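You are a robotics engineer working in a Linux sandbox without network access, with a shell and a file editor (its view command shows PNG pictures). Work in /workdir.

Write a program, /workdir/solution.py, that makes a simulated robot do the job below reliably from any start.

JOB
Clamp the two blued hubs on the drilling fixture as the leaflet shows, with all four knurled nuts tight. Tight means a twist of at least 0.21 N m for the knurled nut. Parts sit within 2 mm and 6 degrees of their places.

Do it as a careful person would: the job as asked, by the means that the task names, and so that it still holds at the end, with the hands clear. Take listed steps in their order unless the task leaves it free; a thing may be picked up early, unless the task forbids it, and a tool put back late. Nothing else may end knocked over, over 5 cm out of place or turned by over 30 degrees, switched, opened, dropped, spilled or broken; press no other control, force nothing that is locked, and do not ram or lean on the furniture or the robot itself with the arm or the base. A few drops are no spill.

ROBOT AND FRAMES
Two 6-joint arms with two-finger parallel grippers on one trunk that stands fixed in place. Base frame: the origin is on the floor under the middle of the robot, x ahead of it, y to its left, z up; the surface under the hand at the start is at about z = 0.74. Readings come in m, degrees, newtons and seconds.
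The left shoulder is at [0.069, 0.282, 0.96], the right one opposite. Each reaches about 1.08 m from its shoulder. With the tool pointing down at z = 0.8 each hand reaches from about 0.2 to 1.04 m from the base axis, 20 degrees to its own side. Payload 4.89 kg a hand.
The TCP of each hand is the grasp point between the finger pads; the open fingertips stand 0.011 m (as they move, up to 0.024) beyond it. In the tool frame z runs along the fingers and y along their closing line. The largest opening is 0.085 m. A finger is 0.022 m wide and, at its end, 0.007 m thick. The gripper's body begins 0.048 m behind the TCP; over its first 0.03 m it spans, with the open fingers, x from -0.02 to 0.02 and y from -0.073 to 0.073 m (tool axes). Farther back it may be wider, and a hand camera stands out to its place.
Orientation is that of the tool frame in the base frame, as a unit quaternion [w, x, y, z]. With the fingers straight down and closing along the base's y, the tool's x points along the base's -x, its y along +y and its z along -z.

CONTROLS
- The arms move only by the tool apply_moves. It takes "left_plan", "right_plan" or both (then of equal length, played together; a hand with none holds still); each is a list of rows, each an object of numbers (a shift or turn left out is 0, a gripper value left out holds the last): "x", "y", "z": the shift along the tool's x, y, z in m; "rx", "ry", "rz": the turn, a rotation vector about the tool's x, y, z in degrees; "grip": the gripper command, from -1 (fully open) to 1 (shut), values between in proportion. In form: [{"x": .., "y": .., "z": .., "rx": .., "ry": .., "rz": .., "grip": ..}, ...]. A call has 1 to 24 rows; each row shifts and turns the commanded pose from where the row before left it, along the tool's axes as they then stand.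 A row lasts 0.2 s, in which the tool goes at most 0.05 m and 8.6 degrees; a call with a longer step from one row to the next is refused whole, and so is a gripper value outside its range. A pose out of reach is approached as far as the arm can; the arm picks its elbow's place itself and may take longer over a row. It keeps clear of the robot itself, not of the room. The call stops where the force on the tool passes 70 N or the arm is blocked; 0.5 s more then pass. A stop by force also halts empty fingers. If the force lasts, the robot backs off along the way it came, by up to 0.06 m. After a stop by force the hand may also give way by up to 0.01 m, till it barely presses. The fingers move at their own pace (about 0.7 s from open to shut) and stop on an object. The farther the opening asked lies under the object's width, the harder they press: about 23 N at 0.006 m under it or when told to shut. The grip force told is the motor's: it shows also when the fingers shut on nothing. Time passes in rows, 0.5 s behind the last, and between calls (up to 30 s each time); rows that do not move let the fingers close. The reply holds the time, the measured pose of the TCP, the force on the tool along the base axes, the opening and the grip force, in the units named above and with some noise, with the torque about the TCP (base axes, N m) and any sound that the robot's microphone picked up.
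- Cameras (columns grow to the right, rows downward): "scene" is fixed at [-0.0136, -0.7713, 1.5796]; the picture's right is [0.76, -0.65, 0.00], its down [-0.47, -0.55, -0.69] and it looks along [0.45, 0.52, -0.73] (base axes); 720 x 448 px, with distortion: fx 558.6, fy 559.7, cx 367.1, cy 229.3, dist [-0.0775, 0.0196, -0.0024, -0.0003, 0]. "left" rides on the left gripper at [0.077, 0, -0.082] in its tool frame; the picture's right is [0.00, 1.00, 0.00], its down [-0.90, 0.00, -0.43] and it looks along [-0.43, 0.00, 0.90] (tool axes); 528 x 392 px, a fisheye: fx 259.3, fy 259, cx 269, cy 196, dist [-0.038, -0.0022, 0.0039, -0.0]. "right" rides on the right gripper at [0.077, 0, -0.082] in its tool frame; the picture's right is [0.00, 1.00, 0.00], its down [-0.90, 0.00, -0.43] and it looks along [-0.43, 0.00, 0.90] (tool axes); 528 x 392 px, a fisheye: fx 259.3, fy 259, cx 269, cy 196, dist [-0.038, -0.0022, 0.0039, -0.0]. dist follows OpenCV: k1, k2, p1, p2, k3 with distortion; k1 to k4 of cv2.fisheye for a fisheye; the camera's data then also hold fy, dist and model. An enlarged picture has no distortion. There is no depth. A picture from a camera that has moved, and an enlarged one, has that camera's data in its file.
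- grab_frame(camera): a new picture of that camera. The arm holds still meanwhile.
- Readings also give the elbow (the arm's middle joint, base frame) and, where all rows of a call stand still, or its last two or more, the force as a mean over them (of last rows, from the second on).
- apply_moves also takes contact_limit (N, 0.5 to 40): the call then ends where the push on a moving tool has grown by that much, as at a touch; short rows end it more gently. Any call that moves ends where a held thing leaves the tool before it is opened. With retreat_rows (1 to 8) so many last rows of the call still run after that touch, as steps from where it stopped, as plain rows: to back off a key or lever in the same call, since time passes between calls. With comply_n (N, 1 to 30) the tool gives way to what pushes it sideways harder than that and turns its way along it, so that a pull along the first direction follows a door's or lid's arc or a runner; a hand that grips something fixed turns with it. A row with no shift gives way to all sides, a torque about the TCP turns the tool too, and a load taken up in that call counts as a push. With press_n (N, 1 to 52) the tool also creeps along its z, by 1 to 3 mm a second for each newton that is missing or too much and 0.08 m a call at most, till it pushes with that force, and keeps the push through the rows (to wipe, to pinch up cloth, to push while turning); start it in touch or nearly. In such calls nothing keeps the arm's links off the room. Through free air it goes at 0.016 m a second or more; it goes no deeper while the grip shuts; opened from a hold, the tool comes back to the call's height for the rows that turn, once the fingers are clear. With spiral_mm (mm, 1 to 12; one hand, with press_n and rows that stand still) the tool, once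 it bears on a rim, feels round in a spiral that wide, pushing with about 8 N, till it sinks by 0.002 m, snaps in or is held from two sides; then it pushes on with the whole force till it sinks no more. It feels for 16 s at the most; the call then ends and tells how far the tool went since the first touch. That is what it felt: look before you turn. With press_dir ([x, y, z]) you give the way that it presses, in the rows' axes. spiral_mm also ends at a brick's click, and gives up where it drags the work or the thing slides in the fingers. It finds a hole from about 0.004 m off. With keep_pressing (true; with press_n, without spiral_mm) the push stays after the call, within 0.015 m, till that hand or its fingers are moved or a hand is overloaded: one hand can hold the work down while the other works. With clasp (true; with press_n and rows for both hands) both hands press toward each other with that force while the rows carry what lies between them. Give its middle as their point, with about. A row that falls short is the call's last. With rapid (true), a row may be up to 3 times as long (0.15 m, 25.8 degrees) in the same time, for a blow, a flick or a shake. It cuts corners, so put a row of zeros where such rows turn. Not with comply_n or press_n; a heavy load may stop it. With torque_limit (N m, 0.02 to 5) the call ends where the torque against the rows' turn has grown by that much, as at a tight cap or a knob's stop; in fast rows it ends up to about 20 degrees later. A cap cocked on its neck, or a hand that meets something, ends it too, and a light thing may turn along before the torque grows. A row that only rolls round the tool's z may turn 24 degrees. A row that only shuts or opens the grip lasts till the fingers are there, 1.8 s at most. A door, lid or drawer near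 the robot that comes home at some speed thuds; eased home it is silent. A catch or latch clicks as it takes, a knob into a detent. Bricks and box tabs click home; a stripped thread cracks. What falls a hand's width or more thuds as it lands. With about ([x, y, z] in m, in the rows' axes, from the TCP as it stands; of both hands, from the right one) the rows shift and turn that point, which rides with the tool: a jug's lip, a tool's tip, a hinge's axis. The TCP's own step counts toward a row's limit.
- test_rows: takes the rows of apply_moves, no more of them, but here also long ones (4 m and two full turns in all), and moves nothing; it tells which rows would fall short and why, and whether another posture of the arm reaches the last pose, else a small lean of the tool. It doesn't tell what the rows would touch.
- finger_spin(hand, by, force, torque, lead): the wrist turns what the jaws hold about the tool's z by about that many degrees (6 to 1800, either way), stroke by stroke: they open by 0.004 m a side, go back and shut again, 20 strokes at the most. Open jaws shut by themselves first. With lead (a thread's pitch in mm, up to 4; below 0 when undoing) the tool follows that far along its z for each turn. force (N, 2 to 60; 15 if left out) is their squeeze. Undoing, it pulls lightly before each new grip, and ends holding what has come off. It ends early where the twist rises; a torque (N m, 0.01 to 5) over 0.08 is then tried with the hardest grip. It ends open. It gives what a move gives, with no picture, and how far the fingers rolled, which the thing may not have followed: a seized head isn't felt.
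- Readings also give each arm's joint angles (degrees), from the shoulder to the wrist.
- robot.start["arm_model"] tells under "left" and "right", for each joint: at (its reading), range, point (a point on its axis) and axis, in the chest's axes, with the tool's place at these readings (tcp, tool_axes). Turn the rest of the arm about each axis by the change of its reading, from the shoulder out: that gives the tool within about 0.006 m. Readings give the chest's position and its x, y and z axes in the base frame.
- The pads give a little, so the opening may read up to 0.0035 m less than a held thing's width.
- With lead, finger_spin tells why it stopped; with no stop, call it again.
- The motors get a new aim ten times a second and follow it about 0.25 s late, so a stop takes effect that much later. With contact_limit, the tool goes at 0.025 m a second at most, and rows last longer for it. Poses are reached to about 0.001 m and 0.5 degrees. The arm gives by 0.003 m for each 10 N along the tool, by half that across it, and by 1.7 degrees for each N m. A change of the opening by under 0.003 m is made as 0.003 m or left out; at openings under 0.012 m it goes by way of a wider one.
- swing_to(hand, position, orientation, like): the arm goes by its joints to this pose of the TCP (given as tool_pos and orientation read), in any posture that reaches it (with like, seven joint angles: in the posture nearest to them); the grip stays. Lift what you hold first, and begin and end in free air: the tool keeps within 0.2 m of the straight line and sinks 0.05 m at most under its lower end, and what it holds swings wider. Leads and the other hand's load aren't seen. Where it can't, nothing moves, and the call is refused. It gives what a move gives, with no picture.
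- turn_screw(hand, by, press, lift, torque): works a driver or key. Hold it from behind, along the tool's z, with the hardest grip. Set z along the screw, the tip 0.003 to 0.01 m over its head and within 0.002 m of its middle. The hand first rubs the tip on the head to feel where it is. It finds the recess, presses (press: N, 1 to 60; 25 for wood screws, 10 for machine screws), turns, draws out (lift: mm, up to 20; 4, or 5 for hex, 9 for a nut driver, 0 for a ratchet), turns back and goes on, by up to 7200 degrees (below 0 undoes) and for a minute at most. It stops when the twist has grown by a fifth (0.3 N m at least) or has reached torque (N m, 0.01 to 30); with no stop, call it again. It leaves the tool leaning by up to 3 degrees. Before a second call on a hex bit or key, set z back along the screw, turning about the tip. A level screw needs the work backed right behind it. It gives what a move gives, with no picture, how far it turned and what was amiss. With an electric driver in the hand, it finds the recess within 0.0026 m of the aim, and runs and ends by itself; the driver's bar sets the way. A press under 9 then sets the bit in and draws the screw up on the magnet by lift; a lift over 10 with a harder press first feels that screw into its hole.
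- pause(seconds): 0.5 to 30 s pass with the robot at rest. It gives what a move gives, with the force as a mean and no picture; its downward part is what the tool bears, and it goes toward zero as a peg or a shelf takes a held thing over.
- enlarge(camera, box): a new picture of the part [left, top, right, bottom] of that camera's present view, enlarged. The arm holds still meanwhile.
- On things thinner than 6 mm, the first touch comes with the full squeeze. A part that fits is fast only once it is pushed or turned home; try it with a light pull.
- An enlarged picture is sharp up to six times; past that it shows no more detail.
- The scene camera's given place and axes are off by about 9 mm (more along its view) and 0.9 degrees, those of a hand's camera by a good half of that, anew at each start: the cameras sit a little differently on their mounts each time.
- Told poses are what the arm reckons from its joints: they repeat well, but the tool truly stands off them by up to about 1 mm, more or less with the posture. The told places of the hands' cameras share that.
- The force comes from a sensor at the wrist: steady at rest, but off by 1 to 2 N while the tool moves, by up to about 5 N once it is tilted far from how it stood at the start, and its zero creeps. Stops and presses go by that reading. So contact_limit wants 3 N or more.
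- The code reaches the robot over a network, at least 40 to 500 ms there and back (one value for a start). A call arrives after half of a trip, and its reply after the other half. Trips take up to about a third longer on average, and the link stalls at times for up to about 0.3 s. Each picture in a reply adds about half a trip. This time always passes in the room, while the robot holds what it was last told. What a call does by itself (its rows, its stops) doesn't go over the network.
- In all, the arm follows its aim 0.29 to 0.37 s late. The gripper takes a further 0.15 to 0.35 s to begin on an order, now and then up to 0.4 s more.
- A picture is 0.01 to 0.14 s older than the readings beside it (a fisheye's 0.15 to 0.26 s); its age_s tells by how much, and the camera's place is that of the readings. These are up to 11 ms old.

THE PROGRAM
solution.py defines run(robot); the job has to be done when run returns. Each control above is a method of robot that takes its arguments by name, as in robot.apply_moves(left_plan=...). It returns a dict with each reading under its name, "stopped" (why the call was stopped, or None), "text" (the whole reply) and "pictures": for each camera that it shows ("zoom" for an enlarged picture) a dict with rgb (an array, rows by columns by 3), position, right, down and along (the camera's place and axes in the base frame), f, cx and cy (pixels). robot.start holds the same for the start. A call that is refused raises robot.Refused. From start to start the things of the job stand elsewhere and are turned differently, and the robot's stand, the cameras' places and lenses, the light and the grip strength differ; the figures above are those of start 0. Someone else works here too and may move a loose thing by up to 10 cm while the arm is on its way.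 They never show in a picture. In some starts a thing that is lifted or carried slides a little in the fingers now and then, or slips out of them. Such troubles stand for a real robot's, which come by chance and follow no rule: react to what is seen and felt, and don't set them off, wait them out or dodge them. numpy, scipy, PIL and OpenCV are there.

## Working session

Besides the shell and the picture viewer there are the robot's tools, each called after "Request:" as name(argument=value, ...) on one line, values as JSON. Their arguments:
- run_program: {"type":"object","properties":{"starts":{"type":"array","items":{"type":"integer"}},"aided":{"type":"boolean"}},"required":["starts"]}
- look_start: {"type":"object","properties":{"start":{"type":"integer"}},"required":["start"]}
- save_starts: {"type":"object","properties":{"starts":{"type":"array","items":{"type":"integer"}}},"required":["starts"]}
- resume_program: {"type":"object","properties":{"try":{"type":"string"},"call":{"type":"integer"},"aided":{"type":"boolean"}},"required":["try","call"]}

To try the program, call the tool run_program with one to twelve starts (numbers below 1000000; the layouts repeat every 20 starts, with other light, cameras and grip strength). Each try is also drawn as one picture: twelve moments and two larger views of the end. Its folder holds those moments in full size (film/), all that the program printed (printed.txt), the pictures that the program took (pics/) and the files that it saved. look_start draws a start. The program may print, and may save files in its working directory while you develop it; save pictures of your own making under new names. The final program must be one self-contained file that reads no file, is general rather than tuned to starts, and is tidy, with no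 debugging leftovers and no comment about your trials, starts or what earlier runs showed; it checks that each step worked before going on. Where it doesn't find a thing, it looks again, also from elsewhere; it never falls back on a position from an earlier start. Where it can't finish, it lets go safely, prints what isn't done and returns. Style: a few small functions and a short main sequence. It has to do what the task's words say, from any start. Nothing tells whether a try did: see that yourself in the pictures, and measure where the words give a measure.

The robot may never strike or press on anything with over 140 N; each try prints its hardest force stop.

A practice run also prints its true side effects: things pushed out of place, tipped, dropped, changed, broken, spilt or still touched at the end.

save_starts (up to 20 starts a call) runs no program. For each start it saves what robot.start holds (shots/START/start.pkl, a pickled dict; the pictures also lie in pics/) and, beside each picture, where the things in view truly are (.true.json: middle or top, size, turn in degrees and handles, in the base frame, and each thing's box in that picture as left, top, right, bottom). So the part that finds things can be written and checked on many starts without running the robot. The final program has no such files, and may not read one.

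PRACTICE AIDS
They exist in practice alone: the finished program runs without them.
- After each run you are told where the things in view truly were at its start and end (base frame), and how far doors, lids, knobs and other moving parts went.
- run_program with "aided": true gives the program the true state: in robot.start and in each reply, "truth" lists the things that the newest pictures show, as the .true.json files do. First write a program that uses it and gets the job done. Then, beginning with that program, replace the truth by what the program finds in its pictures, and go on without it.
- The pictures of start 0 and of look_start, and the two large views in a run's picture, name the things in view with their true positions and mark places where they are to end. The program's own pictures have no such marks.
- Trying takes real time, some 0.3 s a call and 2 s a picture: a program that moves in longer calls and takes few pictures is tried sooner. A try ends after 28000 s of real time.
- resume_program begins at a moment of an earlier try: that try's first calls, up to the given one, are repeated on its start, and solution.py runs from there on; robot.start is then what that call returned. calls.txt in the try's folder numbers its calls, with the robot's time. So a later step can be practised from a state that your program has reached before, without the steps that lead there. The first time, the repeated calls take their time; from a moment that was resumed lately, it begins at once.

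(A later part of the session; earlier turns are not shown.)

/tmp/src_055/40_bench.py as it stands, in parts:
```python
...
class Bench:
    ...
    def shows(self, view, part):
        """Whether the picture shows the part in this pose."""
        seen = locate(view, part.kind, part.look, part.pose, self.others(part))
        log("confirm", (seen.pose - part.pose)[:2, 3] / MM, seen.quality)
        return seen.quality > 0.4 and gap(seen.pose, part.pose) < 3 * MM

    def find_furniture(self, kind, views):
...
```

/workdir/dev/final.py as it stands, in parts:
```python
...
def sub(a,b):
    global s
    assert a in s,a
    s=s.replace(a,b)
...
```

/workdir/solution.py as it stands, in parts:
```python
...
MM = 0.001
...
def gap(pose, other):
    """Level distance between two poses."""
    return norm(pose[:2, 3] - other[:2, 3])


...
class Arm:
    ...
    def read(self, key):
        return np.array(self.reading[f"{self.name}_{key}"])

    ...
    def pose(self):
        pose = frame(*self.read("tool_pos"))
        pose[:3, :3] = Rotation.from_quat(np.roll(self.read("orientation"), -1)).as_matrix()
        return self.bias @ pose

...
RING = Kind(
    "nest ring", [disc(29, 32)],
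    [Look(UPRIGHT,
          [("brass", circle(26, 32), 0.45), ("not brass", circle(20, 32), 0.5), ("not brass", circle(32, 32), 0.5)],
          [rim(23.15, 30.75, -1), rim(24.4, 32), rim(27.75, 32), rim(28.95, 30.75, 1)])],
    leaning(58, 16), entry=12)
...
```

```bash
cd /workdir && cp /tmp/src_055/60_job.py src/60_job.py && python3 - <<'E'
exec(open('/tmp/sub.py').read())
sub('40_bench.py','''        """Whether the picture shows the part in this pose."""
''','''        """Whether the picture shows the part in this pose; a cocked ring differs only a little from a seated one."""
''')
sub('40_bench.py','''        return seen.quality > 0.4 and gap(seen.pose, part.pose) < 3 * MM
''','''        least, slack = (0.74, 1.6 * MM) if part.kind is RING else (0.4, 3 * MM)
        return seen.quality > least and gap(seen.pose, part.pose) < slack
''')
E
python3 dev/final.py; diff /tmp/final_055.py solution.py; cp solution.py /tmp/final_056.py; rm -rf /tmp/src_056; cp -r src /tmp/src_056
```

```text
once []
1582 lines; long: []
882c882
<         """Whether the picture shows the part in this pose."""
---
>         """Whether the picture shows the part in this pose; a cocked ring differs only a little from a seated one."""
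884c884,885
<         return seen.quality > 0.4 and gap(seen.pose, part.pose) < 3 * MM
---
>         least, slack = (0.74, 1.6 * MM) if part.kind is RING else (0.4, 3 * MM)
>         return seen.quality > least and gap(seen.pose, part.pose) < slack
```

Request:
run_program(starts=[191,181,183,187,199,190,192,195,248,197,204,200])

```text
start 191: the program ran to its end; ended at 1432 s after 695 calls; force stops 0; side effects: none; picture: runs/056_start191/film.png
truly, at the start (base frame, m): nest ring middle [0.575, 0.448, 0.756], turned -29.0 degrees; blued hub middle [0.837, -0.326, 0.776], turned 4.0 degrees; nest ring middle [0.88, 0.329, 0.756], turned -71.0 degrees; blued hub middle [0.663, -0.234, 0.776], turned -8.0 degrees; heel post middle [0.8, 0.448, 0.765], turned 29.0 degrees; strap clamp middle [0.525, -0.175, 0.746], turned 120.0 degrees; thick washer middle [0.742, 0.375, 0.768], turned -90.0 degrees; heel post middle [0.677, 0.199, 0.765], turned 99.0 degrees; strap clamp middle [0.641, -0.41, 0.746], turned 43.0 degrees; thick washer middle [0.742, 0.325, 0.768], turned -90.0 degrees; heel post middle [0.705, 0.145, 0.765], turned -162.0 degrees; strap clamp middle [0.568, -0.269, 0.746], turned 62.0 degrees; thick washer middle [0.742, 0.275, 0.768], turned -90.0 degrees; heel post middle [0.572, 0.005, 0.765], turned 19.0 degrees; strap clamp middle [0.804, -0.176, 0.746], turned -175.0 degrees; thick washer middle [0.742, 0.225, 0.768], turned -90.0 degrees
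truly, at the end (base frame, m): nest ring middle [0.695, -0.064, 0.769], turned -74.0 degrees; blued hub middle [0.695, 0.065, 0.795], turned 34.0 degrees; nest ring middle [0.695, 0.066, 0.769], turned -89.0 degrees; blued hub middle [0.695, -0.064, 0.795], turned 7.0 degrees; heel post middle [0.782, -0.065, 0.779], turned -2.0 degrees; strap clamp middle [0.635, 0.065, 0.802], turned 89.0 degrees; thick washer middle [0.752, -0.064, 0.81], turned -103.0 degrees; heel post middle [0.608, -0.064, 0.779], turned 84.0 degrees; strap clamp middle [0.635, -0.065, 0.802], turned 88.0 degrees; thick washer middle [0.753, 0.065, 0.81], turned -129.0 degrees; heel post middle [0.782, 0.065, 0.779], turned -133.0 degrees; strap clamp middle [0.755, 0.065, 0.802], turned -90.0 degrees; thick washer middle [0.637, -0.064, 0.81], turned 168.0 degrees; heel post middle [0.608, 0.066, 0.779], turned 18.0 degrees; strap clamp middle [0.755, -0.065, 0.802], turned -91.0 degrees; thick washer middle [0.637, 0.066, 0.81], turned -74.0 degrees
Both hubs are clamped.
Twist on the nuts in N m: 0.542, 0.535, 0.435, 0.575

start 181: the program ran to its end; ended at 1510 s after 866 calls; force stops 0; side effects: none; picture: runs/056_start181/film.png
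truly, at the start (base frame, m): nest ring middle [0.372, -0.028, 0.756], turned -104.0 degrees; blued hub middle [0.381, -0.459, 0.776], turned -37.0 degrees; nest ring middle [0.796, 0.15, 0.756], turned -42.0 degrees; blued hub middle [0.446, -0.313, 0.776], turned 63.0 degrees; heel post middle [0.42, 0.279, 0.765], turned -70.0 degrees; strap clamp middle [0.698, -0.227, 0.746], turned 171.0 degrees; thick washer middle [0.507, 0.257, 0.768], turned -82.0 degrees; heel post middle [0.471, 0.323, 0.765], turned 25.0 degrees; strap clamp middle [0.581, -0.329, 0.746], turned -17.0 degrees; thick washer middle [0.514, 0.207, 0.768], turned -82.0 degrees; heel post middle [0.549, 0.383, 0.765], turned 173.0 degrees; strap clamp middle [0.576, -0.562, 0.746], turned 15.0 degrees; thick washer middle [0.521, 0.158, 0.768], turned -82.0 degrees; heel post middle [0.683, -0.088, 0.765], turned 85.0 degrees; strap clamp middle [0.677, -0.407, 0.746], turned -87.0 degrees; thick washer middle [0.527, 0.108, 0.768], turned -82.0 degrees
truly, at the end (base frame, m): nest ring middle [0.545, -0.215, 0.769], turned -102.0 degrees; blued hub middle [0.544, -0.085, 0.795], turned -7.0 degrees; nest ring middle [0.545, -0.085, 0.769], turned -44.0 degrees; blued hub middle [0.545, -0.215, 0.795], turned 78.0 degrees; heel post middle [0.632, -0.215, 0.779], turned -130.0 degrees; strap clamp middle [0.605, -0.085, 0.802], turned -92.0 degrees; thick washer middle [0.487, -0.084, 0.81], turned -141.0 degrees; heel post middle [0.458, -0.215, 0.779], turned -6.0 degrees; strap clamp middle [0.485, -0.215, 0.802], turned 89.0 degrees; thick washer middle [0.487, -0.214, 0.81], turned 173.0 degrees; heel post middle [0.458, -0.085, 0.779], turned 127.0 degrees; strap clamp middle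 [0.485, -0.085, 0.802], turned 89.0 degrees; thick washer middle [0.602, -0.215, 0.81], turned -30.0 degrees; heel post middle [0.632, -0.085, 0.779], turned 84.0 degrees; strap clamp middle [0.605, -0.215, 0.802], turned -91.0 degrees; thick washer middle [0.603, -0.085, 0.81], turned -61.0 degrees
Both hubs are clamped.
Twist on the nuts in N m: 0.370, 0.343, 0.320, 0.410

start 183: the program ran to its end; ended at 1531 s after 754 calls; force stops 0; side effects: none; picture: runs/056_start183/film.png
truly, at the start (base frame, m): nest ring middle [0.319, 0.172, 0.756], turned 86.0 degrees; blued hub middle [0.402, -0.28, 0.776], turned 10.0 degrees; nest ring middle [0.289, 0.02, 0.756], turned -92.0 degrees; blued hub middle [0.515, -0.366, 0.776], turned 157.0 degrees; heel post middle [0.355, 0.104, 0.765], turned 95.0 degrees; strap clamp middle [0.61, -0.016, 0.746], turned -169.0 degrees; thick washer middle [0.492, 0.275, 0.768], turned -90.0 degrees; heel post middle [0.468, 0.068, 0.765], turned 93.0 degrees; strap clamp middle [0.293, -0.105, 0.746], turned -38.0 degrees; thick washer middle [0.492, 0.225, 0.768], turned -90.0 degrees; heel post middle [0.588, 0.22, 0.765], turned -21.0 degrees; strap clamp middle [0.583, -0.231, 0.746], turned -49.0 degrees; thick washer middle [0.492, 0.175, 0.768], turned -90.0 degrees; heel post middle [0.376, 0.197, 0.765], turned -173.0 degrees; strap clamp middle [0.528, -0.474, 0.746], turned -74.0 degrees; thick washer middle [0.492, 0.125, 0.768], turned -90.0 degrees
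truly, at the end (base frame, m): nest ring middle [0.445, -0.165, 0.769], turned 42.0 degrees; blued hub middle [0.445, -0.035, 0.795], turned 44.0 degrees; nest ring middle [0.445, -0.035, 0.769], turned 176.0 degrees; blued hub middle [0.445, -0.165, 0.795], turned -173.0 degrees; heel post middle [0.358, -0.165, 0.779], turned 94.0 degrees; strap clamp middle [0.505, -0.035, 0.802], turned -91.0 degrees; thick washer middle [0.387, -0.164, 0.81], turned -166.0 degrees; heel post middle [0.532, -0.035, 0.779], turned 122.0 degrees; strap clamp middle [0.385, -0.035, 0.802], turned 88.0 degrees; thick washer middle [0.387, -0.034, 0.81], turned -143.0 degrees; heel post middle [0.358, -0.035, 0.779], turned -51.0 degrees; strap clamp middle [0.385, -0.165, 0.802], turned 88.0 degrees; thick washer middle [0.503, -0.165, 0.81], turned -78.0 degrees; heel post middle [0.532, -0.165, 0.779], turned 157.0 degrees; strap clamp middle [0.505, -0.165, 0.802], turned -91.0 degrees; thick washer middle [0.503, -0.035, 0.81], turned -103.0 degrees
Both hubs are clamped.
Twist on the nuts in N m: 0.415, 0.445, 0.390, 0.415

start 187: the program ran to its end; ended at 1300 s after 706 calls; force stops 0; side effects: none; picture: runs/056_start187/film.png
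truly, at the start (base frame, m): nest ring middle [0.304, 0.095, 0.756], turned 110.0 degrees; blued hub middle [0.597, -0.178, 0.776], turned -5.0 degrees; nest ring middle [0.381, 0.443, 0.756], turned 161.0 degrees; blued hub middle [0.475, -0.392, 0.776], turned -36.0 degrees; heel post middle [0.708, 0.235, 0.765], turned 15.0 degrees; strap clamp middle [0.564, -0.288, 0.746], turned -72.0 degrees; thick washer middle [0.475, 0.287, 0.768], turned -91.0 degrees; heel post middle [0.645, 0.236, 0.765], turned -35.0 degrees; strap clamp middle [0.451, -0.259, 0.746], turned 82.0 degrees; thick washer middle [0.475, 0.237, 0.768], turned -91.0 degrees; heel post middle [0.315, 0.172, 0.765], turned -65.0 degrees; strap clamp middle [0.356, -0.432, 0.746], turned -6.0 degrees; thick washer middle [0.474, 0.187, 0.768], turned -91.0 degrees; heel post middle [0.632, -0.011, 0.765], turned 150.0 degrees; strap clamp middle [0.344, -0.288, 0.746], turned -28.0 degrees; thick washer middle [0.473, 0.137, 0.768], turned -91.0 degrees
truly, at the end (base frame, m): nest ring middle [0.445, 0.015, 0.769], turned 140.0 degrees; blued hub middle [0.445, -0.116, 0.795], turned 11.0 degrees; nest ring middle [0.445, -0.115, 0.769], turned 86.0 degrees; blued hub middle [0.445, 0.014, 0.795], turned 9.0 degrees; heel post middle [0.532, -0.115, 0.779], turned -16.0 degrees; strap clamp middle [0.505, -0.115, 0.802], turned -90.0 degrees; thick washer middle [0.387, -0.115, 0.81], turned 179.0 degrees; heel post middle [0.358, 0.015, 0.779], turned -65.0 degrees; strap clamp middle [0.385, -0.115, 0.802], turned 90.0 degrees; thick washer middle [0.503, 0.015, 0.81], turned -143.0 degrees; heel post middle [0.358, -0.115, 0.779], turned -94.0 degrees; strap clamp middle [0.505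, 0.015, 0.802], turned -90.0 degrees; thick washer middle [0.503, -0.115, 0.81], turned -157.0 degrees; heel post middle [0.532, 0.015, 0.779], turned 150.0 degrees; strap clamp middle [0.385, 0.015, 0.802], turned 90.0 degrees; thick washer middle [0.387, 0.015, 0.81], turned -98.0 degrees
Both hubs are clamped.
Twist on the nuts in N m: 0.388, 0.410, 0.372, 0.323

start 199: the program ran to its end; ended at 1310 s after 699 calls; force stops 0; side effects: none; picture: runs/056_start199/film.png
truly, at the start (base frame, m): nest ring middle [0.323, 0.05, 0.756], turned -47.0 degrees; blued hub middle [0.367, -0.283, 0.776], turned -44.0 degrees; nest ring middle [0.355, 0.386, 0.756], turned 143.0 degrees; blued hub middle [0.641, -0.415, 0.776], turned -66.0 degrees; heel post middle [0.665, 0.331, 0.765], turned -97.0 degrees; strap clamp middle [0.396, -0.179, 0.746], turned 23.0 degrees; thick washer middle [0.564, 0.394, 0.768], turned -88.0 degrees; heel post middle [0.624, 0.103, 0.765], turned -28.0 degrees; strap clamp middle [0.571, -0.219, 0.746], turned -145.0 degrees; thick washer middle [0.565, 0.344, 0.768], turned -88.0 degrees; heel post middle [0.48, 0.304, 0.765], turned -73.0 degrees; strap clamp middle [0.486, -0.168, 0.746], turned -48.0 degrees; thick washer middle [0.567, 0.294, 0.768], turned -88.0 degrees; heel post middle [0.426, 0.388, 0.765], turned 163.0 degrees; strap clamp middle [0.49, -0.304, 0.746], turned -57.0 degrees; thick washer middle [0.569, 0.244, 0.768], turned -88.0 degrees
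truly, at the end (base frame, m): nest ring middle [0.495, -0.015, 0.769], turned -46.0 degrees; blued hub middle [0.494, 0.115, 0.795], turned -14.0 degrees; nest ring middle [0.495, 0.115, 0.769], turned 130.0 degrees; blued hub middle [0.495, -0.015, 0.795], turned -21.0 degrees; heel post middle [0.408, 0.115, 0.779], turned -128.0 degrees; strap clamp middle [0.435, 0.115, 0.802], turned 89.0 degrees; thick washer middle [0.553, 0.115, 0.81], turned -127.0 degrees; heel post middle [0.582, 0.115, 0.779], turned -43.0 degrees; strap clamp middle [0.435, -0.015, 0.802], turned 90.0 degrees; thick washer middle [0.553, -0.015, 0.81], turned -110.0 degrees; heel post middle [0.408, -0.015, 0.779], turned -103.0 degrees; strap clamp middle [0.555, 0.115, 0.802], turned -90.0 degrees; thick washer middle [0.436, 0.116, 0.81], turned -100.0 degrees; heel post middle [0.582, -0.015, 0.779], turned 117.0 degrees; strap clamp middle [0.555, -0.015, 0.802], turned -92.0 degrees; thick washer middle [0.437, -0.015, 0.81], turned -52.0 degrees
Both hubs are clamped.
Twist on the nuts in N m: 0.380, 0.378, 0.352, 0.335

start 190: the program ran to its end; ended at 1666 s after 790 calls; force stops 0; side effects: none; picture: runs/056_start190/film.png
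truly, at the start (base frame, m): nest ring middle [0.286, 0.133, 0.756], turned 146.0 degrees; blued hub middle [0.382, -0.237, 0.776], turned 99.0 degrees; nest ring middle [0.357, 0.316, 0.756], turned 27.0 degrees; blued hub middle [0.501, -0.375, 0.776], turned 115.0 degrees; heel post middle [0.331, 0.236, 0.765], turned -152.0 degrees; strap clamp middle [0.291, -0.413, 0.746], turned -11.0 degrees; thick washer middle [0.492, 0.325, 0.768], turned -90.0 degrees; heel post middle [0.26, 0.203, 0.765], turned 30.0 degrees; strap clamp middle [0.488, -0.234, 0.746], turned -117.0 degrees; thick washer middle [0.492, 0.275, 0.768], turned -90.0 degrees; heel post middle [0.449, 0.179, 0.765], turned -172.0 degrees; strap clamp middle [0.628, -0.235, 0.746], turned 171.0 degrees; thick washer middle [0.492, 0.225, 0.768], turned -90.0 degrees; heel post middle [0.28, -0.063, 0.765], turned -115.0 degrees; strap clamp middle [0.425, -0.555, 0.746], turned -168.0 degrees; thick washer middle [0.492, 0.175, 0.768], turned -90.0 degrees
truly, at the end (base frame, m): nest ring middle [0.446, 0.015, 0.769], turned 114.0 degrees; blued hub middle [0.446, 0.015, 0.795], turned 129.0 degrees; nest ring middle [0.445, -0.115, 0.769], turned 41.0 degrees; blued hub middle [0.444, -0.115, 0.795], turned 160.0 degrees; heel post middle [0.532, -0.115, 0.779], turned 25.0 degrees; strap clamp middle [0.385, 0.015, 0.802], turned 89.0 degrees; thick washer middle [0.503, 0.014, 0.81], turned -107.0 degrees; heel post middle [0.358, 0.015, 0.779], turned -105.0 degrees; strap clamp middle [0.505, -0.115, 0.802], turned -91.0 degrees; thick washer middle [0.387, -0.115, 0.81], turned -113.0 degrees; heel post middle [0.532, 0.015, 0.779], turned 157.0 degrees; strap clamp middle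 [0.385, -0.115, 0.802], turned 91.0 degrees; thick washer middle [0.504, -0.115, 0.81], turned -123.0 degrees; heel post middle [0.358, -0.115, 0.779], turned -100.0 degrees; strap clamp middle [0.505, 0.015, 0.802], turned -92.0 degrees; thick washer middle [0.386, 0.015, 0.81], turned -99.0 degrees
Both hubs are clamped.
Twist on the nuts in N m: 0.413, 0.420, 0.378, 0.450

start 192: the program ran to its end; ended at 1542 s after 798 calls; force stops 0; side effects: none; picture: runs/056_start192/film.png
truly, at the start (base frame, m): nest ring middle [0.316, -0.019, 0.756], turned 108.0 degrees; blued hub middle [0.451, -0.11, 0.776], turned 94.0 degrees; nest ring middle [0.464, 0.532, 0.756], turned 82.0 degrees; blued hub middle [0.74, -0.252, 0.776], turned 109.0 degrees; heel post middle [0.415, 0.28, 0.765], turned 49.0 degrees; strap clamp middle [0.566, -0.156, 0.746], turned -64.0 degrees; thick washer middle [0.55, 0.392, 0.768], turned -92.0 degrees; heel post middle [0.423, 0.236, 0.765], turned 142.0 degrees; strap clamp middle [0.454, -0.205, 0.746], turned 164.0 degrees; thick washer middle [0.548, 0.342, 0.768], turned -92.0 degrees; heel post middle [0.386, 0.502, 0.765], turned 69.0 degrees; strap clamp middle [0.63, -0.341, 0.746], turned -159.0 degrees; thick washer middle [0.546, 0.292, 0.768], turned -92.0 degrees; heel post middle [0.364, 0.358, 0.765], turned 18.0 degrees; strap clamp middle [0.348, -0.21, 0.746], turned -112.0 degrees; thick washer middle [0.544, 0.242, 0.768], turned -92.0 degrees
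truly, at the end (base frame, m): nest ring middle [0.495, -0.015, 0.769], turned 122.0 degrees; blued hub middle [0.495, -0.015, 0.795], turned 94.0 degrees; nest ring middle [0.495, 0.115, 0.769], turned 41.0 degrees; blued hub middle [0.495, 0.115, 0.795], turned 151.0 degrees; heel post middle [0.582, -0.015, 0.779], turned 142.0 degrees; strap clamp middle [0.555, 0.115, 0.802], turned -92.0 degrees; thick washer middle [0.553, -0.015, 0.81], turned -109.0 degrees; heel post middle [0.408, 0.115, 0.779], turned 111.0 degrees; strap clamp middle [0.435, -0.015, 0.802], turned 89.0 degrees; thick washer middle [0.437, 0.116, 0.81], turned -151.0 degrees; heel post middle [0.582, 0.115, 0.779], turned 53.0 degrees; strap clamp middle [0.555, -0.015, 0.802], turned -92.0 degrees; thick washer middle [0.437, -0.015, 0.81], turned -59.0 degrees; heel post middle [0.408, -0.015, 0.779], turned -2.0 degrees; strap clamp middle [0.435, 0.115, 0.802], turned 88.0 degrees; thick washer middle [0.553, 0.114, 0.81], turned -119.0 degrees
Both hubs are clamped.
Twist on the nuts in N m: 0.490, 0.475, 0.532, 0.522

start 195: the program ran to its end; ended at 1459 s after 806 calls; force stops 0; side effects: none; picture: runs/056_start195/film.png
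truly, at the start (base frame, m): nest ring middle [0.433, -0.086, 0.756], turned 83.0 degrees; blued hub middle [0.437, -0.208, 0.776], turned 35.0 degrees; nest ring middle [0.443, 0.033, 0.756], turned 101.0 degrees; blued hub middle [0.541, -0.418, 0.776], turned 78.0 degrees; heel post middle [0.759, 0.271, 0.765], turned 11.0 degrees; strap clamp middle [0.559, -0.574, 0.746], turned 24.0 degrees; thick washer middle [0.647, 0.244, 0.768], turned -85.0 degrees; heel post middle [0.544, 0.388, 0.765], turned 136.0 degrees; strap clamp middle [0.725, -0.227, 0.746], turned -23.0 degrees; thick washer middle [0.651, 0.195, 0.768], turned -85.0 degrees; heel post middle [0.475, 0.284, 0.765], turned -143.0 degrees; strap clamp middle [0.685, -0.344, 0.746], turned -173.0 degrees; thick washer middle [0.656, 0.145, 0.768], turned -85.0 degrees; heel post middle [0.772, 0.074, 0.765], turned -86.0 degrees; strap clamp middle [0.641, -0.533, 0.746], turned 91.0 degrees; thick washer middle [0.66, 0.095, 0.768], turned -85.0 degrees
truly, at the end (base frame, m): nest ring middle [0.595, -0.165, 0.769], turned 71.0 degrees; blued hub middle [0.595, -0.036, 0.795], turned 50.0 degrees; nest ring middle [0.595, -0.035, 0.769], turned 101.0 degrees; blued hub middle [0.595, -0.165, 0.795], turned 108.0 degrees; heel post middle [0.682, -0.035, 0.779], turned -19.0 degrees; strap clamp middle [0.535, -0.035, 0.802], turned 89.0 degrees; thick washer middle [0.537, -0.165, 0.81], turned 22.0 degrees; heel post middle [0.508, -0.035, 0.779], turned 90.0 degrees; strap clamp middle [0.655, -0.035, 0.802], turned -91.0 degrees; thick washer middle [0.653, -0.036, 0.81], turned -149.0 degrees; heel post middle [0.682, -0.165, 0.779], turned -173.0 degrees; strap clamp middle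 [0.655, -0.165, 0.802], turned -90.0 degrees; thick washer middle [0.537, -0.034, 0.81], turned -107.0 degrees; heel post middle [0.508, -0.165, 0.779], turned -101.0 degrees; strap clamp middle [0.535, -0.165, 0.802], turned 90.0 degrees; thick washer middle [0.653, -0.165, 0.81], turned -97.0 degrees
Both hubs are clamped.
Twist on the nuts in N m: 0.460, 0.380, 0.452, 0.450

start 248: the program ran to its end; ended at 1334 s after 740 calls; force stops 0; side effects: none; picture: runs/056_start248/film.png
truly, at the start (base frame, m): nest ring middle [0.676, 0.07, 0.756], turned 75.0 degrees; blued hub middle [0.831, -0.27, 0.776], turned -172.0 degrees; nest ring middle [0.686, 0.174, 0.756], turned -32.0 degrees; blued hub middle [0.637, -0.49, 0.776], turned -164.0 degrees; heel post middle [0.823, 0.416, 0.765], turned 78.0 degrees; strap clamp middle [0.924, -0.355, 0.746], turned 116.0 degrees; thick washer middle [0.803, 0.275, 0.768], turned -80.0 degrees; heel post middle [0.766, 0.342, 0.765], turned -162.0 degrees; strap clamp middle [0.818, -0.435, 0.746], turned 176.0 degrees; thick washer middle [0.812, 0.226, 0.768], turned -80.0 degrees; heel post middle [0.987, 0.124, 0.765], turned -8.0 degrees; strap clamp middle [0.796, -0.52, 0.746], turned 99.0 degrees; thick washer middle [0.821, 0.177, 0.768], turned -80.0 degrees; heel post middle [0.699, 0.345, 0.765], turned -135.0 degrees; strap clamp middle [0.648, -0.384, 0.746], turned -149.0 degrees; thick washer middle [0.829, 0.127, 0.768], turned -80.0 degrees
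truly, at the end (base frame, m): nest ring middle [0.795, -0.036, 0.769], turned 22.0 degrees; blued hub middle [0.795, -0.166, 0.795], turned -157.0 degrees; nest ring middle [0.795, -0.165, 0.769], turned -46.0 degrees; blued hub middle [0.795, -0.036, 0.795], turned -127.0 degrees; heel post middle [0.882, -0.035, 0.779], turned 63.0 degrees; strap clamp middle [0.855, -0.035, 0.802], turned -91.0 degrees; thick washer middle [0.737, -0.035, 0.81], turned -98.0 degrees; heel post middle [0.708, -0.165, 0.779], turned -163.0 degrees; strap clamp middle [0.735, -0.165, 0.802], turned 88.0 degrees; thick washer middle [0.737, -0.164, 0.81], turned -106.0 degrees; heel post middle [0.882, -0.165, 0.779], turned -23.0 degrees; strap clamp middle [0.735, -0.035, 0.802], turned 90.0 degrees; thick washer middle [0.853, -0.165, 0.81], turned -166.0 degrees; heel post middle [0.708, -0.035, 0.779], turned -165.0 degrees; strap clamp middle [0.855, -0.165, 0.802], turned -91.0 degrees; thick washer middle [0.853, -0.036, 0.81], turned -106.0 degrees
Both hubs are clamped.
Twist on the nuts in N m: 0.323, 0.383, 0.322, 0.322

start 197: the program ran to its end; ended at 1711 s after 864 calls; force stops 0; side effects: none; picture: runs/056_start197/film.png
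truly, at the start (base frame, m): nest ring middle [0.378, 0.214, 0.756], turned 153.0 degrees; blued hub middle [0.644, -0.454, 0.776], turned -80.0 degrees; nest ring middle [0.43, 0.384, 0.756], turned -69.0 degrees; blued hub middle [0.355, -0.554, 0.776], turned 81.0 degrees; heel post middle [0.559, 0.28, 0.765], turned -51.0 degrees; strap clamp middle [0.342, -0.231, 0.746], turned -7.0 degrees; thick washer middle [0.561, 0.216, 0.768], turned -84.0 degrees; heel post middle [0.387, 0.282, 0.765], turned 74.0 degrees; strap clamp middle [0.609, -0.291, 0.746], turned -104.0 degrees; thick washer middle [0.567, 0.166, 0.768], turned -84.0 degrees; heel post middle [0.328, -0.036, 0.765], turned 135.0 degrees; strap clamp middle [0.511, -0.287, 0.746], turned -170.0 degrees; thick washer middle [0.572, 0.116, 0.768], turned -84.0 degrees; heel post middle [0.632, -0.216, 0.765], turned -139.0 degrees; strap clamp middle [0.509, -0.461, 0.746], turned -41.0 degrees; thick washer middle [0.578, 0.067, 0.768], turned -84.0 degrees
truly, at the end (base frame, m): nest ring middle [0.495, -0.035, 0.769], turned 127.0 degrees; blued hub middle [0.495, -0.166, 0.795], turned -50.0 degrees; nest ring middle [0.495, -0.165, 0.769], turned -128.0 degrees; blued hub middle [0.495, -0.035, 0.795], turned 141.0 degrees; heel post middle [0.582, -0.035, 0.779], turned -81.0 degrees; strap clamp middle [0.435, -0.035, 0.802], turned 90.0 degrees; thick washer middle [0.553, -0.035, 0.81], turned -97.0 degrees; heel post middle [0.582, -0.165, 0.779], turned 29.0 degrees; strap clamp middle [0.555, -0.165, 0.802], turned -92.0 degrees; thick washer middle [0.437, -0.035, 0.81], turned -98.0 degrees; heel post middle [0.408, -0.035, 0.779], turned 150.0 degrees; strap clamp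 middle [0.435, -0.165, 0.802], turned 89.0 degrees; thick washer middle [0.553, -0.165, 0.81], turned -124.0 degrees; heel post middle [0.408, -0.165, 0.779], turned 132.0 degrees; strap clamp middle [0.555, -0.035, 0.802], turned -90.0 degrees; thick washer middle [0.437, -0.164, 0.81], turned -167.0 degrees
Both hubs are clamped.
Twist on the nuts in N m: 0.407, 0.438, 0.440, 0.438

start 204: the program ran to its end; ended at 1317 s after 723 calls; force stops 0; side effects: none; picture: runs/056_start204/film.png
truly, at the start (base frame, m): nest ring middle [0.301, 0.29, 0.756], turned -58.0 degrees; blued hub middle [0.329, -0.088, 0.776], turned 152.0 degrees; nest ring middle [0.467, 0.362, 0.756], turned -133.0 degrees; blued hub middle [0.453, -0.316, 0.776], turned 178.0 degrees; heel post middle [0.466, 0.272, 0.765], turned 11.0 degrees; strap clamp middle [0.593, -0.368, 0.746], turned -140.0 degrees; thick washer middle [0.542, 0.275, 0.768], turned -90.0 degrees; heel post middle [0.337, 0.012, 0.749], turned -77.0 degrees; strap clamp middle [0.565, -0.478, 0.746], turned 134.0 degrees; thick washer middle [0.542, 0.225, 0.768], turned -90.0 degrees; heel post middle [0.333, 0.101, 0.765], turned -42.0 degrees; strap clamp middle [0.648, -0.04, 0.746], turned -13.0 degrees; thick washer middle [0.542, 0.175, 0.768], turned -90.0 degrees; heel post middle [0.67, 0.203, 0.765], turned 164.0 degrees; strap clamp middle [0.341, -0.515, 0.746], turned -172.0 degrees; thick washer middle [0.542, 0.125, 0.768], turned -90.0 degrees
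truly, at the end (base frame, m): nest ring middle [0.495, -0.166, 0.769], turned -88.0 degrees; blued hub middle [0.496, -0.035, 0.795], turned 165.0 degrees; nest ring middle [0.496, -0.035, 0.769], turned -178.0 degrees; blued hub middle [0.495, -0.166, 0.795], turned -179.0 degrees; heel post middle [0.408, -0.035, 0.779], turned -20.0 degrees; strap clamp middle [0.555, -0.165, 0.802], turned -91.0 degrees; thick washer middle [0.437, -0.164, 0.81], turned -75.0 degrees; heel post middle [0.582, -0.165, 0.779], turned -66.0 degrees; strap clamp middle [0.435, -0.165, 0.802], turned 89.0 degrees; thick washer middle [0.553, -0.035, 0.81], turned -103.0 degrees; heel post middle [0.408, -0.165, 0.779], turned -42.0 degrees; strap clamp middle [0.555, -0.035, 0.802], turned -91.0 degrees; thick washer middle [0.437, -0.035, 0.81], turned -103.0 degrees; heel post middle [0.582, -0.035, 0.779], turned 149.0 degrees; strap clamp middle [0.435, -0.035, 0.802], turned 89.0 degrees; thick washer middle [0.553, -0.165, 0.81], turned -77.0 degrees
Both hubs are clamped.
Twist on the nuts in N m: 0.315, 0.330, 0.302, 0.263

start 200: the program ran to its end; ended at 1501 s after 906 calls; force stops 0; side effects: none; picture: runs/056_start200/film.png
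truly, at the start (base frame, m): nest ring middle [0.317, 0.082, 0.756], turned -56.0 degrees; blued hub middle [0.406, -0.437, 0.776], turned -52.0 degrees; nest ring middle [0.345, 0.214, 0.756], turned -92.0 degrees; blued hub middle [0.575, -0.505, 0.776], turned -22.0 degrees; heel post middle [0.566, -0.058, 0.765], turned 69.0 degrees; strap clamp middle [0.293, -0.249, 0.746], turned -87.0 degrees; thick washer middle [0.48, 0.228, 0.768], turned -82.0 degrees; heel post middle [0.32, -0.116, 0.765], turned -83.0 degrees; strap clamp middle [0.58, -0.267, 0.746], turned -173.0 degrees; thick washer middle [0.487, 0.179, 0.768], turned -82.0 degrees; heel post middle [0.455, 0.025, 0.765], turned -13.0 degrees; strap clamp middle [0.446, -0.352, 0.746], turned -97.0 degrees; thick washer middle [0.494, 0.129, 0.768], turned -82.0 degrees; heel post middle [0.59, 0.025, 0.765], turned -20.0 degrees; strap clamp middle [0.47, -0.606, 0.746], turned 155.0 degrees; thick washer middle [0.501, 0.08, 0.768], turned -82.0 degrees
truly, at the end (base frame, m): nest ring middle [0.445, -0.085, 0.769], turned -71.0 degrees; blued hub middle [0.445, -0.085, 0.795], turned 9.0 degrees; nest ring middle [0.445, -0.215, 0.769], turned -136.0 degrees; blued hub middle [0.445, -0.215, 0.795], turned 23.0 degrees; heel post middle [0.532, -0.085, 0.779], turned 84.0 degrees; strap clamp middle [0.385, -0.085, 0.802], turned 89.0 degrees; thick washer middle [0.504, -0.085, 0.81], turned -58.0 degrees; heel post middle [0.358, -0.215, 0.779], turned 134.0 degrees; strap clamp middle [0.385, -0.215, 0.802], turned 89.0 degrees; thick washer middle [0.386, -0.085, 0.81], turned -142.0 degrees; heel post middle [0.358, -0.085, 0.779], turned -14.0 degrees; strap clamp middle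 [0.505, -0.085, 0.802], turned -92.0 degrees; thick washer middle [0.387, -0.214, 0.81], turned -52.0 degrees; heel post middle [0.532, -0.215, 0.779], turned -36.0 degrees; strap clamp middle [0.505, -0.215, 0.802], turned -90.0 degrees; thick washer middle [0.503, -0.215, 0.81], turned -72.0 degrees
Both hubs are clamped.
Twist on the nuts in N m: 0.378, 0.412, 0.438, 0.425
```

```bash
cd /workdir && cmp solution.py /tmp/final_056.py && cmp solution.py runs/056_start200/solution.py && echo same; python3 - <<'E'
import glob
from PIL import Image, ImageDraw
s=160
im=Image.new('RGB',(8*s,6*s)); rows=[]
for k,d in enumerate(sorted(glob.glob('runs/056_start*'))):
    fs=sorted(glob.glob(d+'/pics/*zoom*.png'),key=lambda f:int(f.split('/')[-1].split('_')[0]))
    L=open(d+'/calls.txt').read().split('\n'); n=0; ps=[]
    for l in L:
        n+='enlarge' in l
        if 'pause' in l: ps.append(n)
    print(d[-3:],len(fs),'pauses after picture',ps)
    rows+=[(d,fs,p) for p in ps]
    for j,f in enumerate(fs[-4:]):
        p=Image.open(f).convert('RGB').resize((s,s),Image.LANCZOS); ImageDraw.Draw(p).text((3,3),d[-3:]+' '+f.split('/')[-1][:3],fill='yellow')
        im.paste(p,(((k%2)*4+j)*s,(k//2)*s))
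im.save('/tmp/m.png')
s=106;n=6
im=Image.new('RGB',(2*n*s+8,((len(rows)+1)//2)*s))
for k,(d,fs,a) in enumerate(rows):
    for j,f in enumerate(fs[a-1:a-1+n]):
        p=Image.open(f).convert('RGB').resize((s,s),Image.LANCZOS); ImageDraw.Draw(p).text((2,2),f'{d[-3:]} #{a-1+j}',fill='yellow')
        im.paste(p,((k%2)*(n*s+8)+j*s,(k//2)*s))
im.save('/tmp/m2.png')
E
```

```text
same
181 158 pauses after picture [50, 67]
183 126 pauses after picture []
187 110 pauses after picture []
190 131 pauses after picture [52, 65]
191 110 pauses after picture []
192 136 pauses after picture [59, 92]
195 137 pauses after picture [64, 88, 106]
197 154 pauses after picture [44]
199 110 pauses after picture []
200 137 pauses after picture [47]
204 112 pauses after picture []
248 116 pauses after picture []
```

View /tmp/m.png

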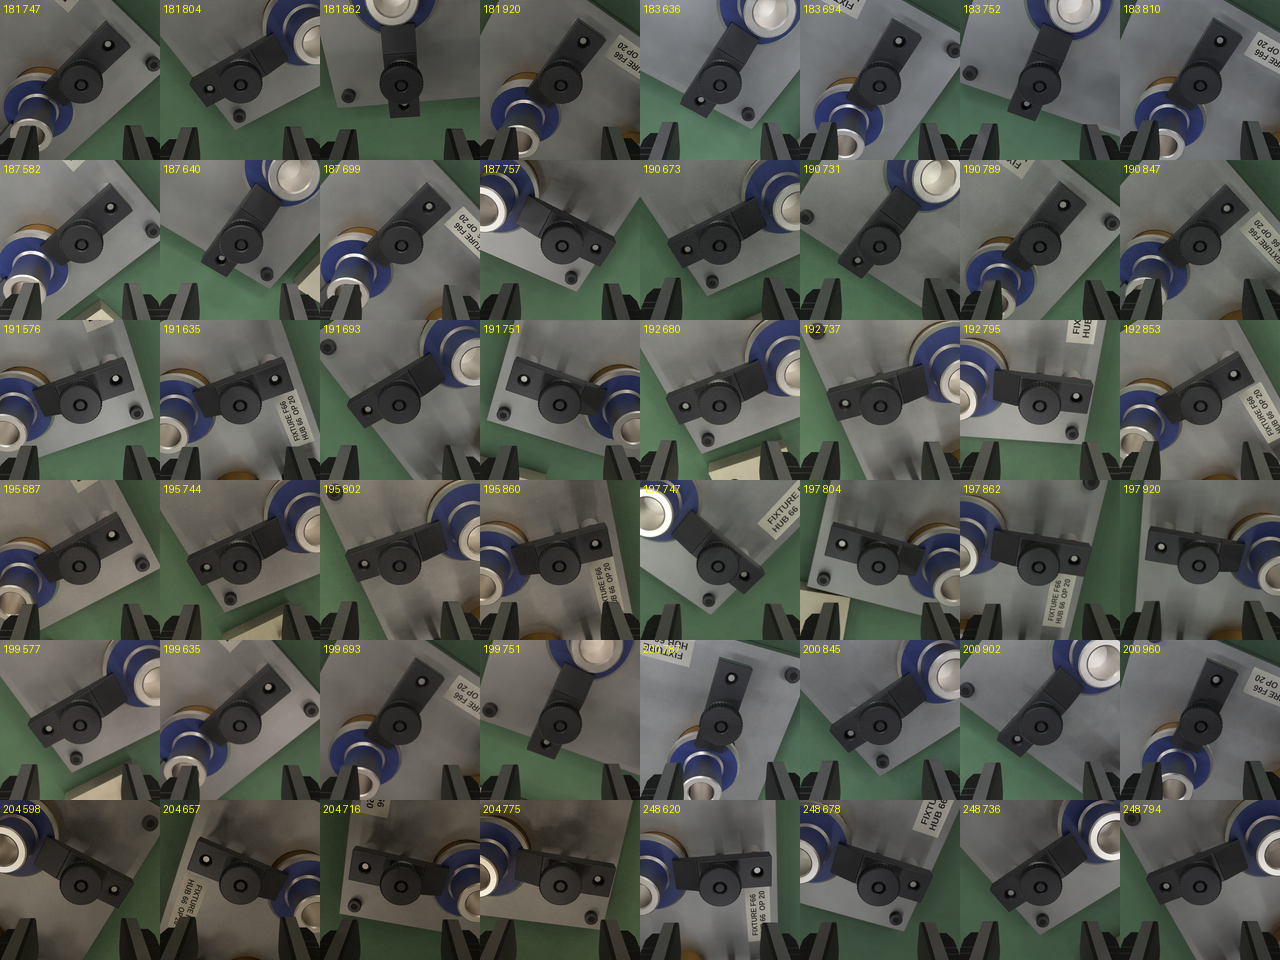

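View /tmp/m2.png

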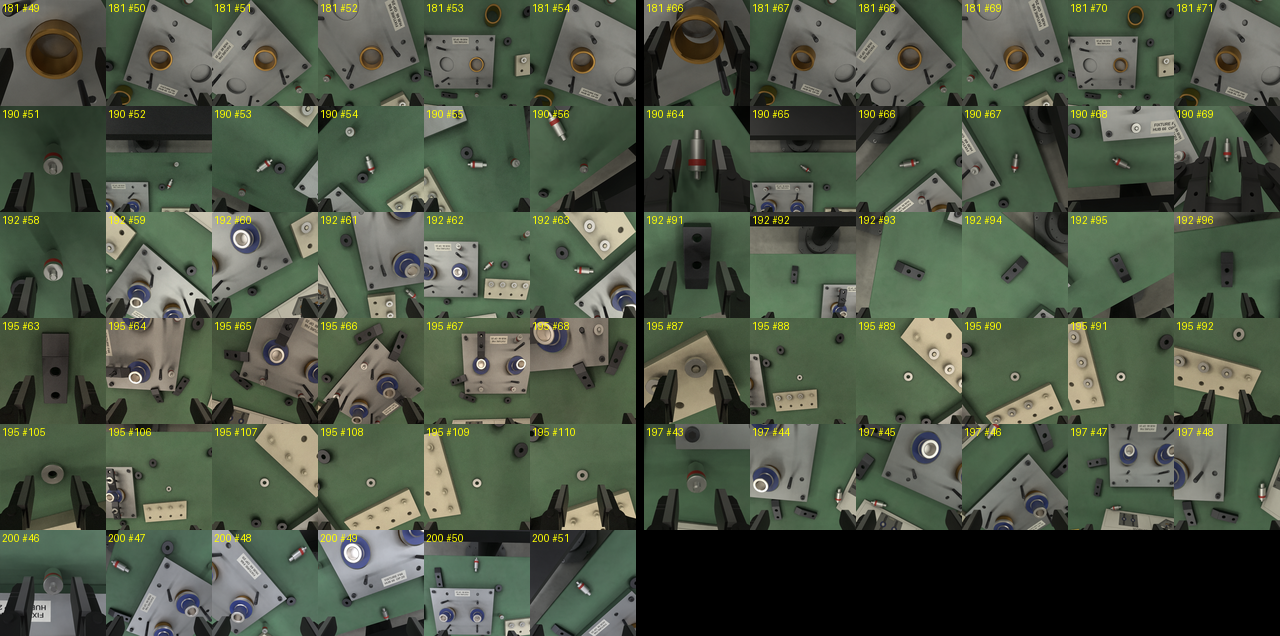

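```bash
cd /workdir && python3 - <<'E'
import glob
from PIL import Image, ImageDraw
def sheet(parts,out,s=128,n=10):
    cells=[]
    for st,a,b in parts:
        fs=sorted(glob.glob(f'/workdir/runs/056_start{st}/pics/*zoom*.png'),key=lambda f:int(f.split('/')[-1].split('_')[0]))
        cells+=[(st,a+j,f) for j,f in enumerate(fs[a:b])]
    im=Image.new('RGB',(n*s,((len(cells)+n-1)//n)*s))
    for j,(st,i,f) in enumerate(cells):
        p=Image.open(f).convert('RGB').resize((s,s),Image.LANCZOS); ImageDraw.Draw(p).text((1,1),f'{st} #{i}',fill='yellow')
        im.paste(p,((j%n)*s,(j//n)*s))
    im.save(out)
sheet([(181,26,86)],'/tmp/m.png')
sheet([(183,26,52),(197,42,100)],'/tmp/m2.png',106,12)
E
awk '$1>=60 && $1<=270' runs/056_start181/calls.txt | awk '{printf "%s:%s:%s ", $1,$2,substr($4,1,2)}' | fold -w 220
```

```text
60:137.1:en 61:139.1:ap 62:139.2:en 63:141.4:ap 64:142.8:ap 65:143.0:te 66:148.0:ap 67:148.1:en 68:149.8:ap 69:151.4:ap 70:152.9:ap 71:154.5:ap 72:154.6:en 73:155.6:ap 74:156.8:ap 75:158.2:ap 76:162.3:ap 77:162.4:en 78:1
66.2:ap 79:166.3:en 80:170.1:ap 81:170.2:en 82:171.3:ap 83:174.1:ap 84:174.2:en 85:176.7:ap 86:181.9:ap 87:181.9:en 88:185.8:ap 89:185.8:en 90:189.6:ap 91:189.7:en 92:191.0:te 93:194.8:ap 94:196.2:ap 95:196.3:en 96:199.3
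:ap 97:199.4:en 98:201.7:ap 99:203.0:ap 100:203.1:te 101:204.5:ap 102:204.6:en 103:206.2:ap 104:207.8:ap 105:209.2:ap 106:210.7:ap 107:210.8:en 108:211.9:ap 109:213.0:ap 110:214.6:ap 111:219.0:ap 112:219.1:en 113:222.9:a
p 114:222.9:en 115:226.8:ap 116:226.8:en 117:228.0:ap 118:230.8:ap 119:230.8:en 120:233.3:ap 121:238.5:ap 122:238.6:en 123:242.4:ap 124:242.5:en 125:246.3:ap 126:246.4:en 127:247.7:te 128:251.9:ap 129:253.3:ap 130:253.3:
en 131:255.8:ap 132:255.9:en 133:258.1:ap 134:260.4:ap 135:260.5:te 136:261.6:ap 137:263.6:pa 138:265.2:ap 139:266.8:ap 140:268.3:ap 141:273.1:ap 142:273.2:en 143:277.0:ap 144:277.1:en 145:280.9:ap 146:281.0:en 147:282.1
:ap 148:284.9:ap 149:285.0:en 150:287.6:ap 151:292.7:ap 152:292.8:en 153:296.6:ap 154:296.7:en 155:300.5:ap 156:300.6:en 157:302.1:te 158:306.7:ap 159:308.1:ap 160:308.1:en 161:310.6:ap 162:312.0:ap 163:313.3:ap 164:316.
3:ap 165:316.4:en 166:318.8:ap 167:324.0:ap 168:324.1:en 169:327.9:ap 170:328.0:en 171:331.8:ap 172:331.9:en 173:333.4:te 174:338.0:ap 175:339.6:ap 176:339.6:en 177:342.2:ap 178:342.2:en 179:344.5:ap 180:346.6:ap 181:346
.7:te 182:348.7:ap 183:348.8:en 184:350.6:ap 185:352.0:ap 186:353.4:ap 187:353.4:en 188:355.3:ap 189:356.7:ap 190:358.1:ap 191:358.1:en 192:360.0:ap 193:361.4:ap 194:362.8:ap 195:364.9:pa 196:365.0:te 197:366.8:ap 198:36
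8.6:ap 199:370.0:ap 200:371.2:ap 201:372.5:ap 202:374.1:ap 203:375.5:ap 204:379.8:ap 205:379.9:en 206:383.7:ap 207:383.8:en 208:387.6:ap 209:387.7:en 210:388.7:ap 211:391.5:ap 212:391.6:en 213:394.1:ap 214:399.2:ap 215:3
99.3:en 216:403.1:ap 217:403.2:en 218:407.0:ap 219:407.1:en 220:408.7:te 221:413.3:ap 222:414.7:ap 223:414.7:en 224:417.5:ap 225:417.6:en 226:419.9:ap 227:421.9:ap 228:422.0:te 229:423.6:ap 230:423.7:en 231:425.3:ap 232:
426.9:ap 233:428.2:ap 234:429.8:ap 235:429.9:en 236:430.1:te 237:432.5:ap 238:433.4:ap 239:433.5:en 240:436.5:ap 241:436.5:en 242:438.8:ap 243:441.1:ap 244:441.3:te 245:446.4:ap 246:446.5:en 247:450.9:ap 248:452.4:ap 249
:453.8:ap 250:455.4:ap 251:455.4:en 252:461.2:ap 253:462.9:ap 254:463.0:te 255:466.8:ap 256:469.0:ap 257:469.1:en 258:470.9:ap 259:471.0:en 260:473.8:ap 261:475.2:ap 262:475.3:te 263:478.7:ap 264:478.8:en 265:482.3:ap 26
6:486.7:ap 267:488.5:ap 268:490.0:ap 269:490.1:en 270:490.4:te 
```

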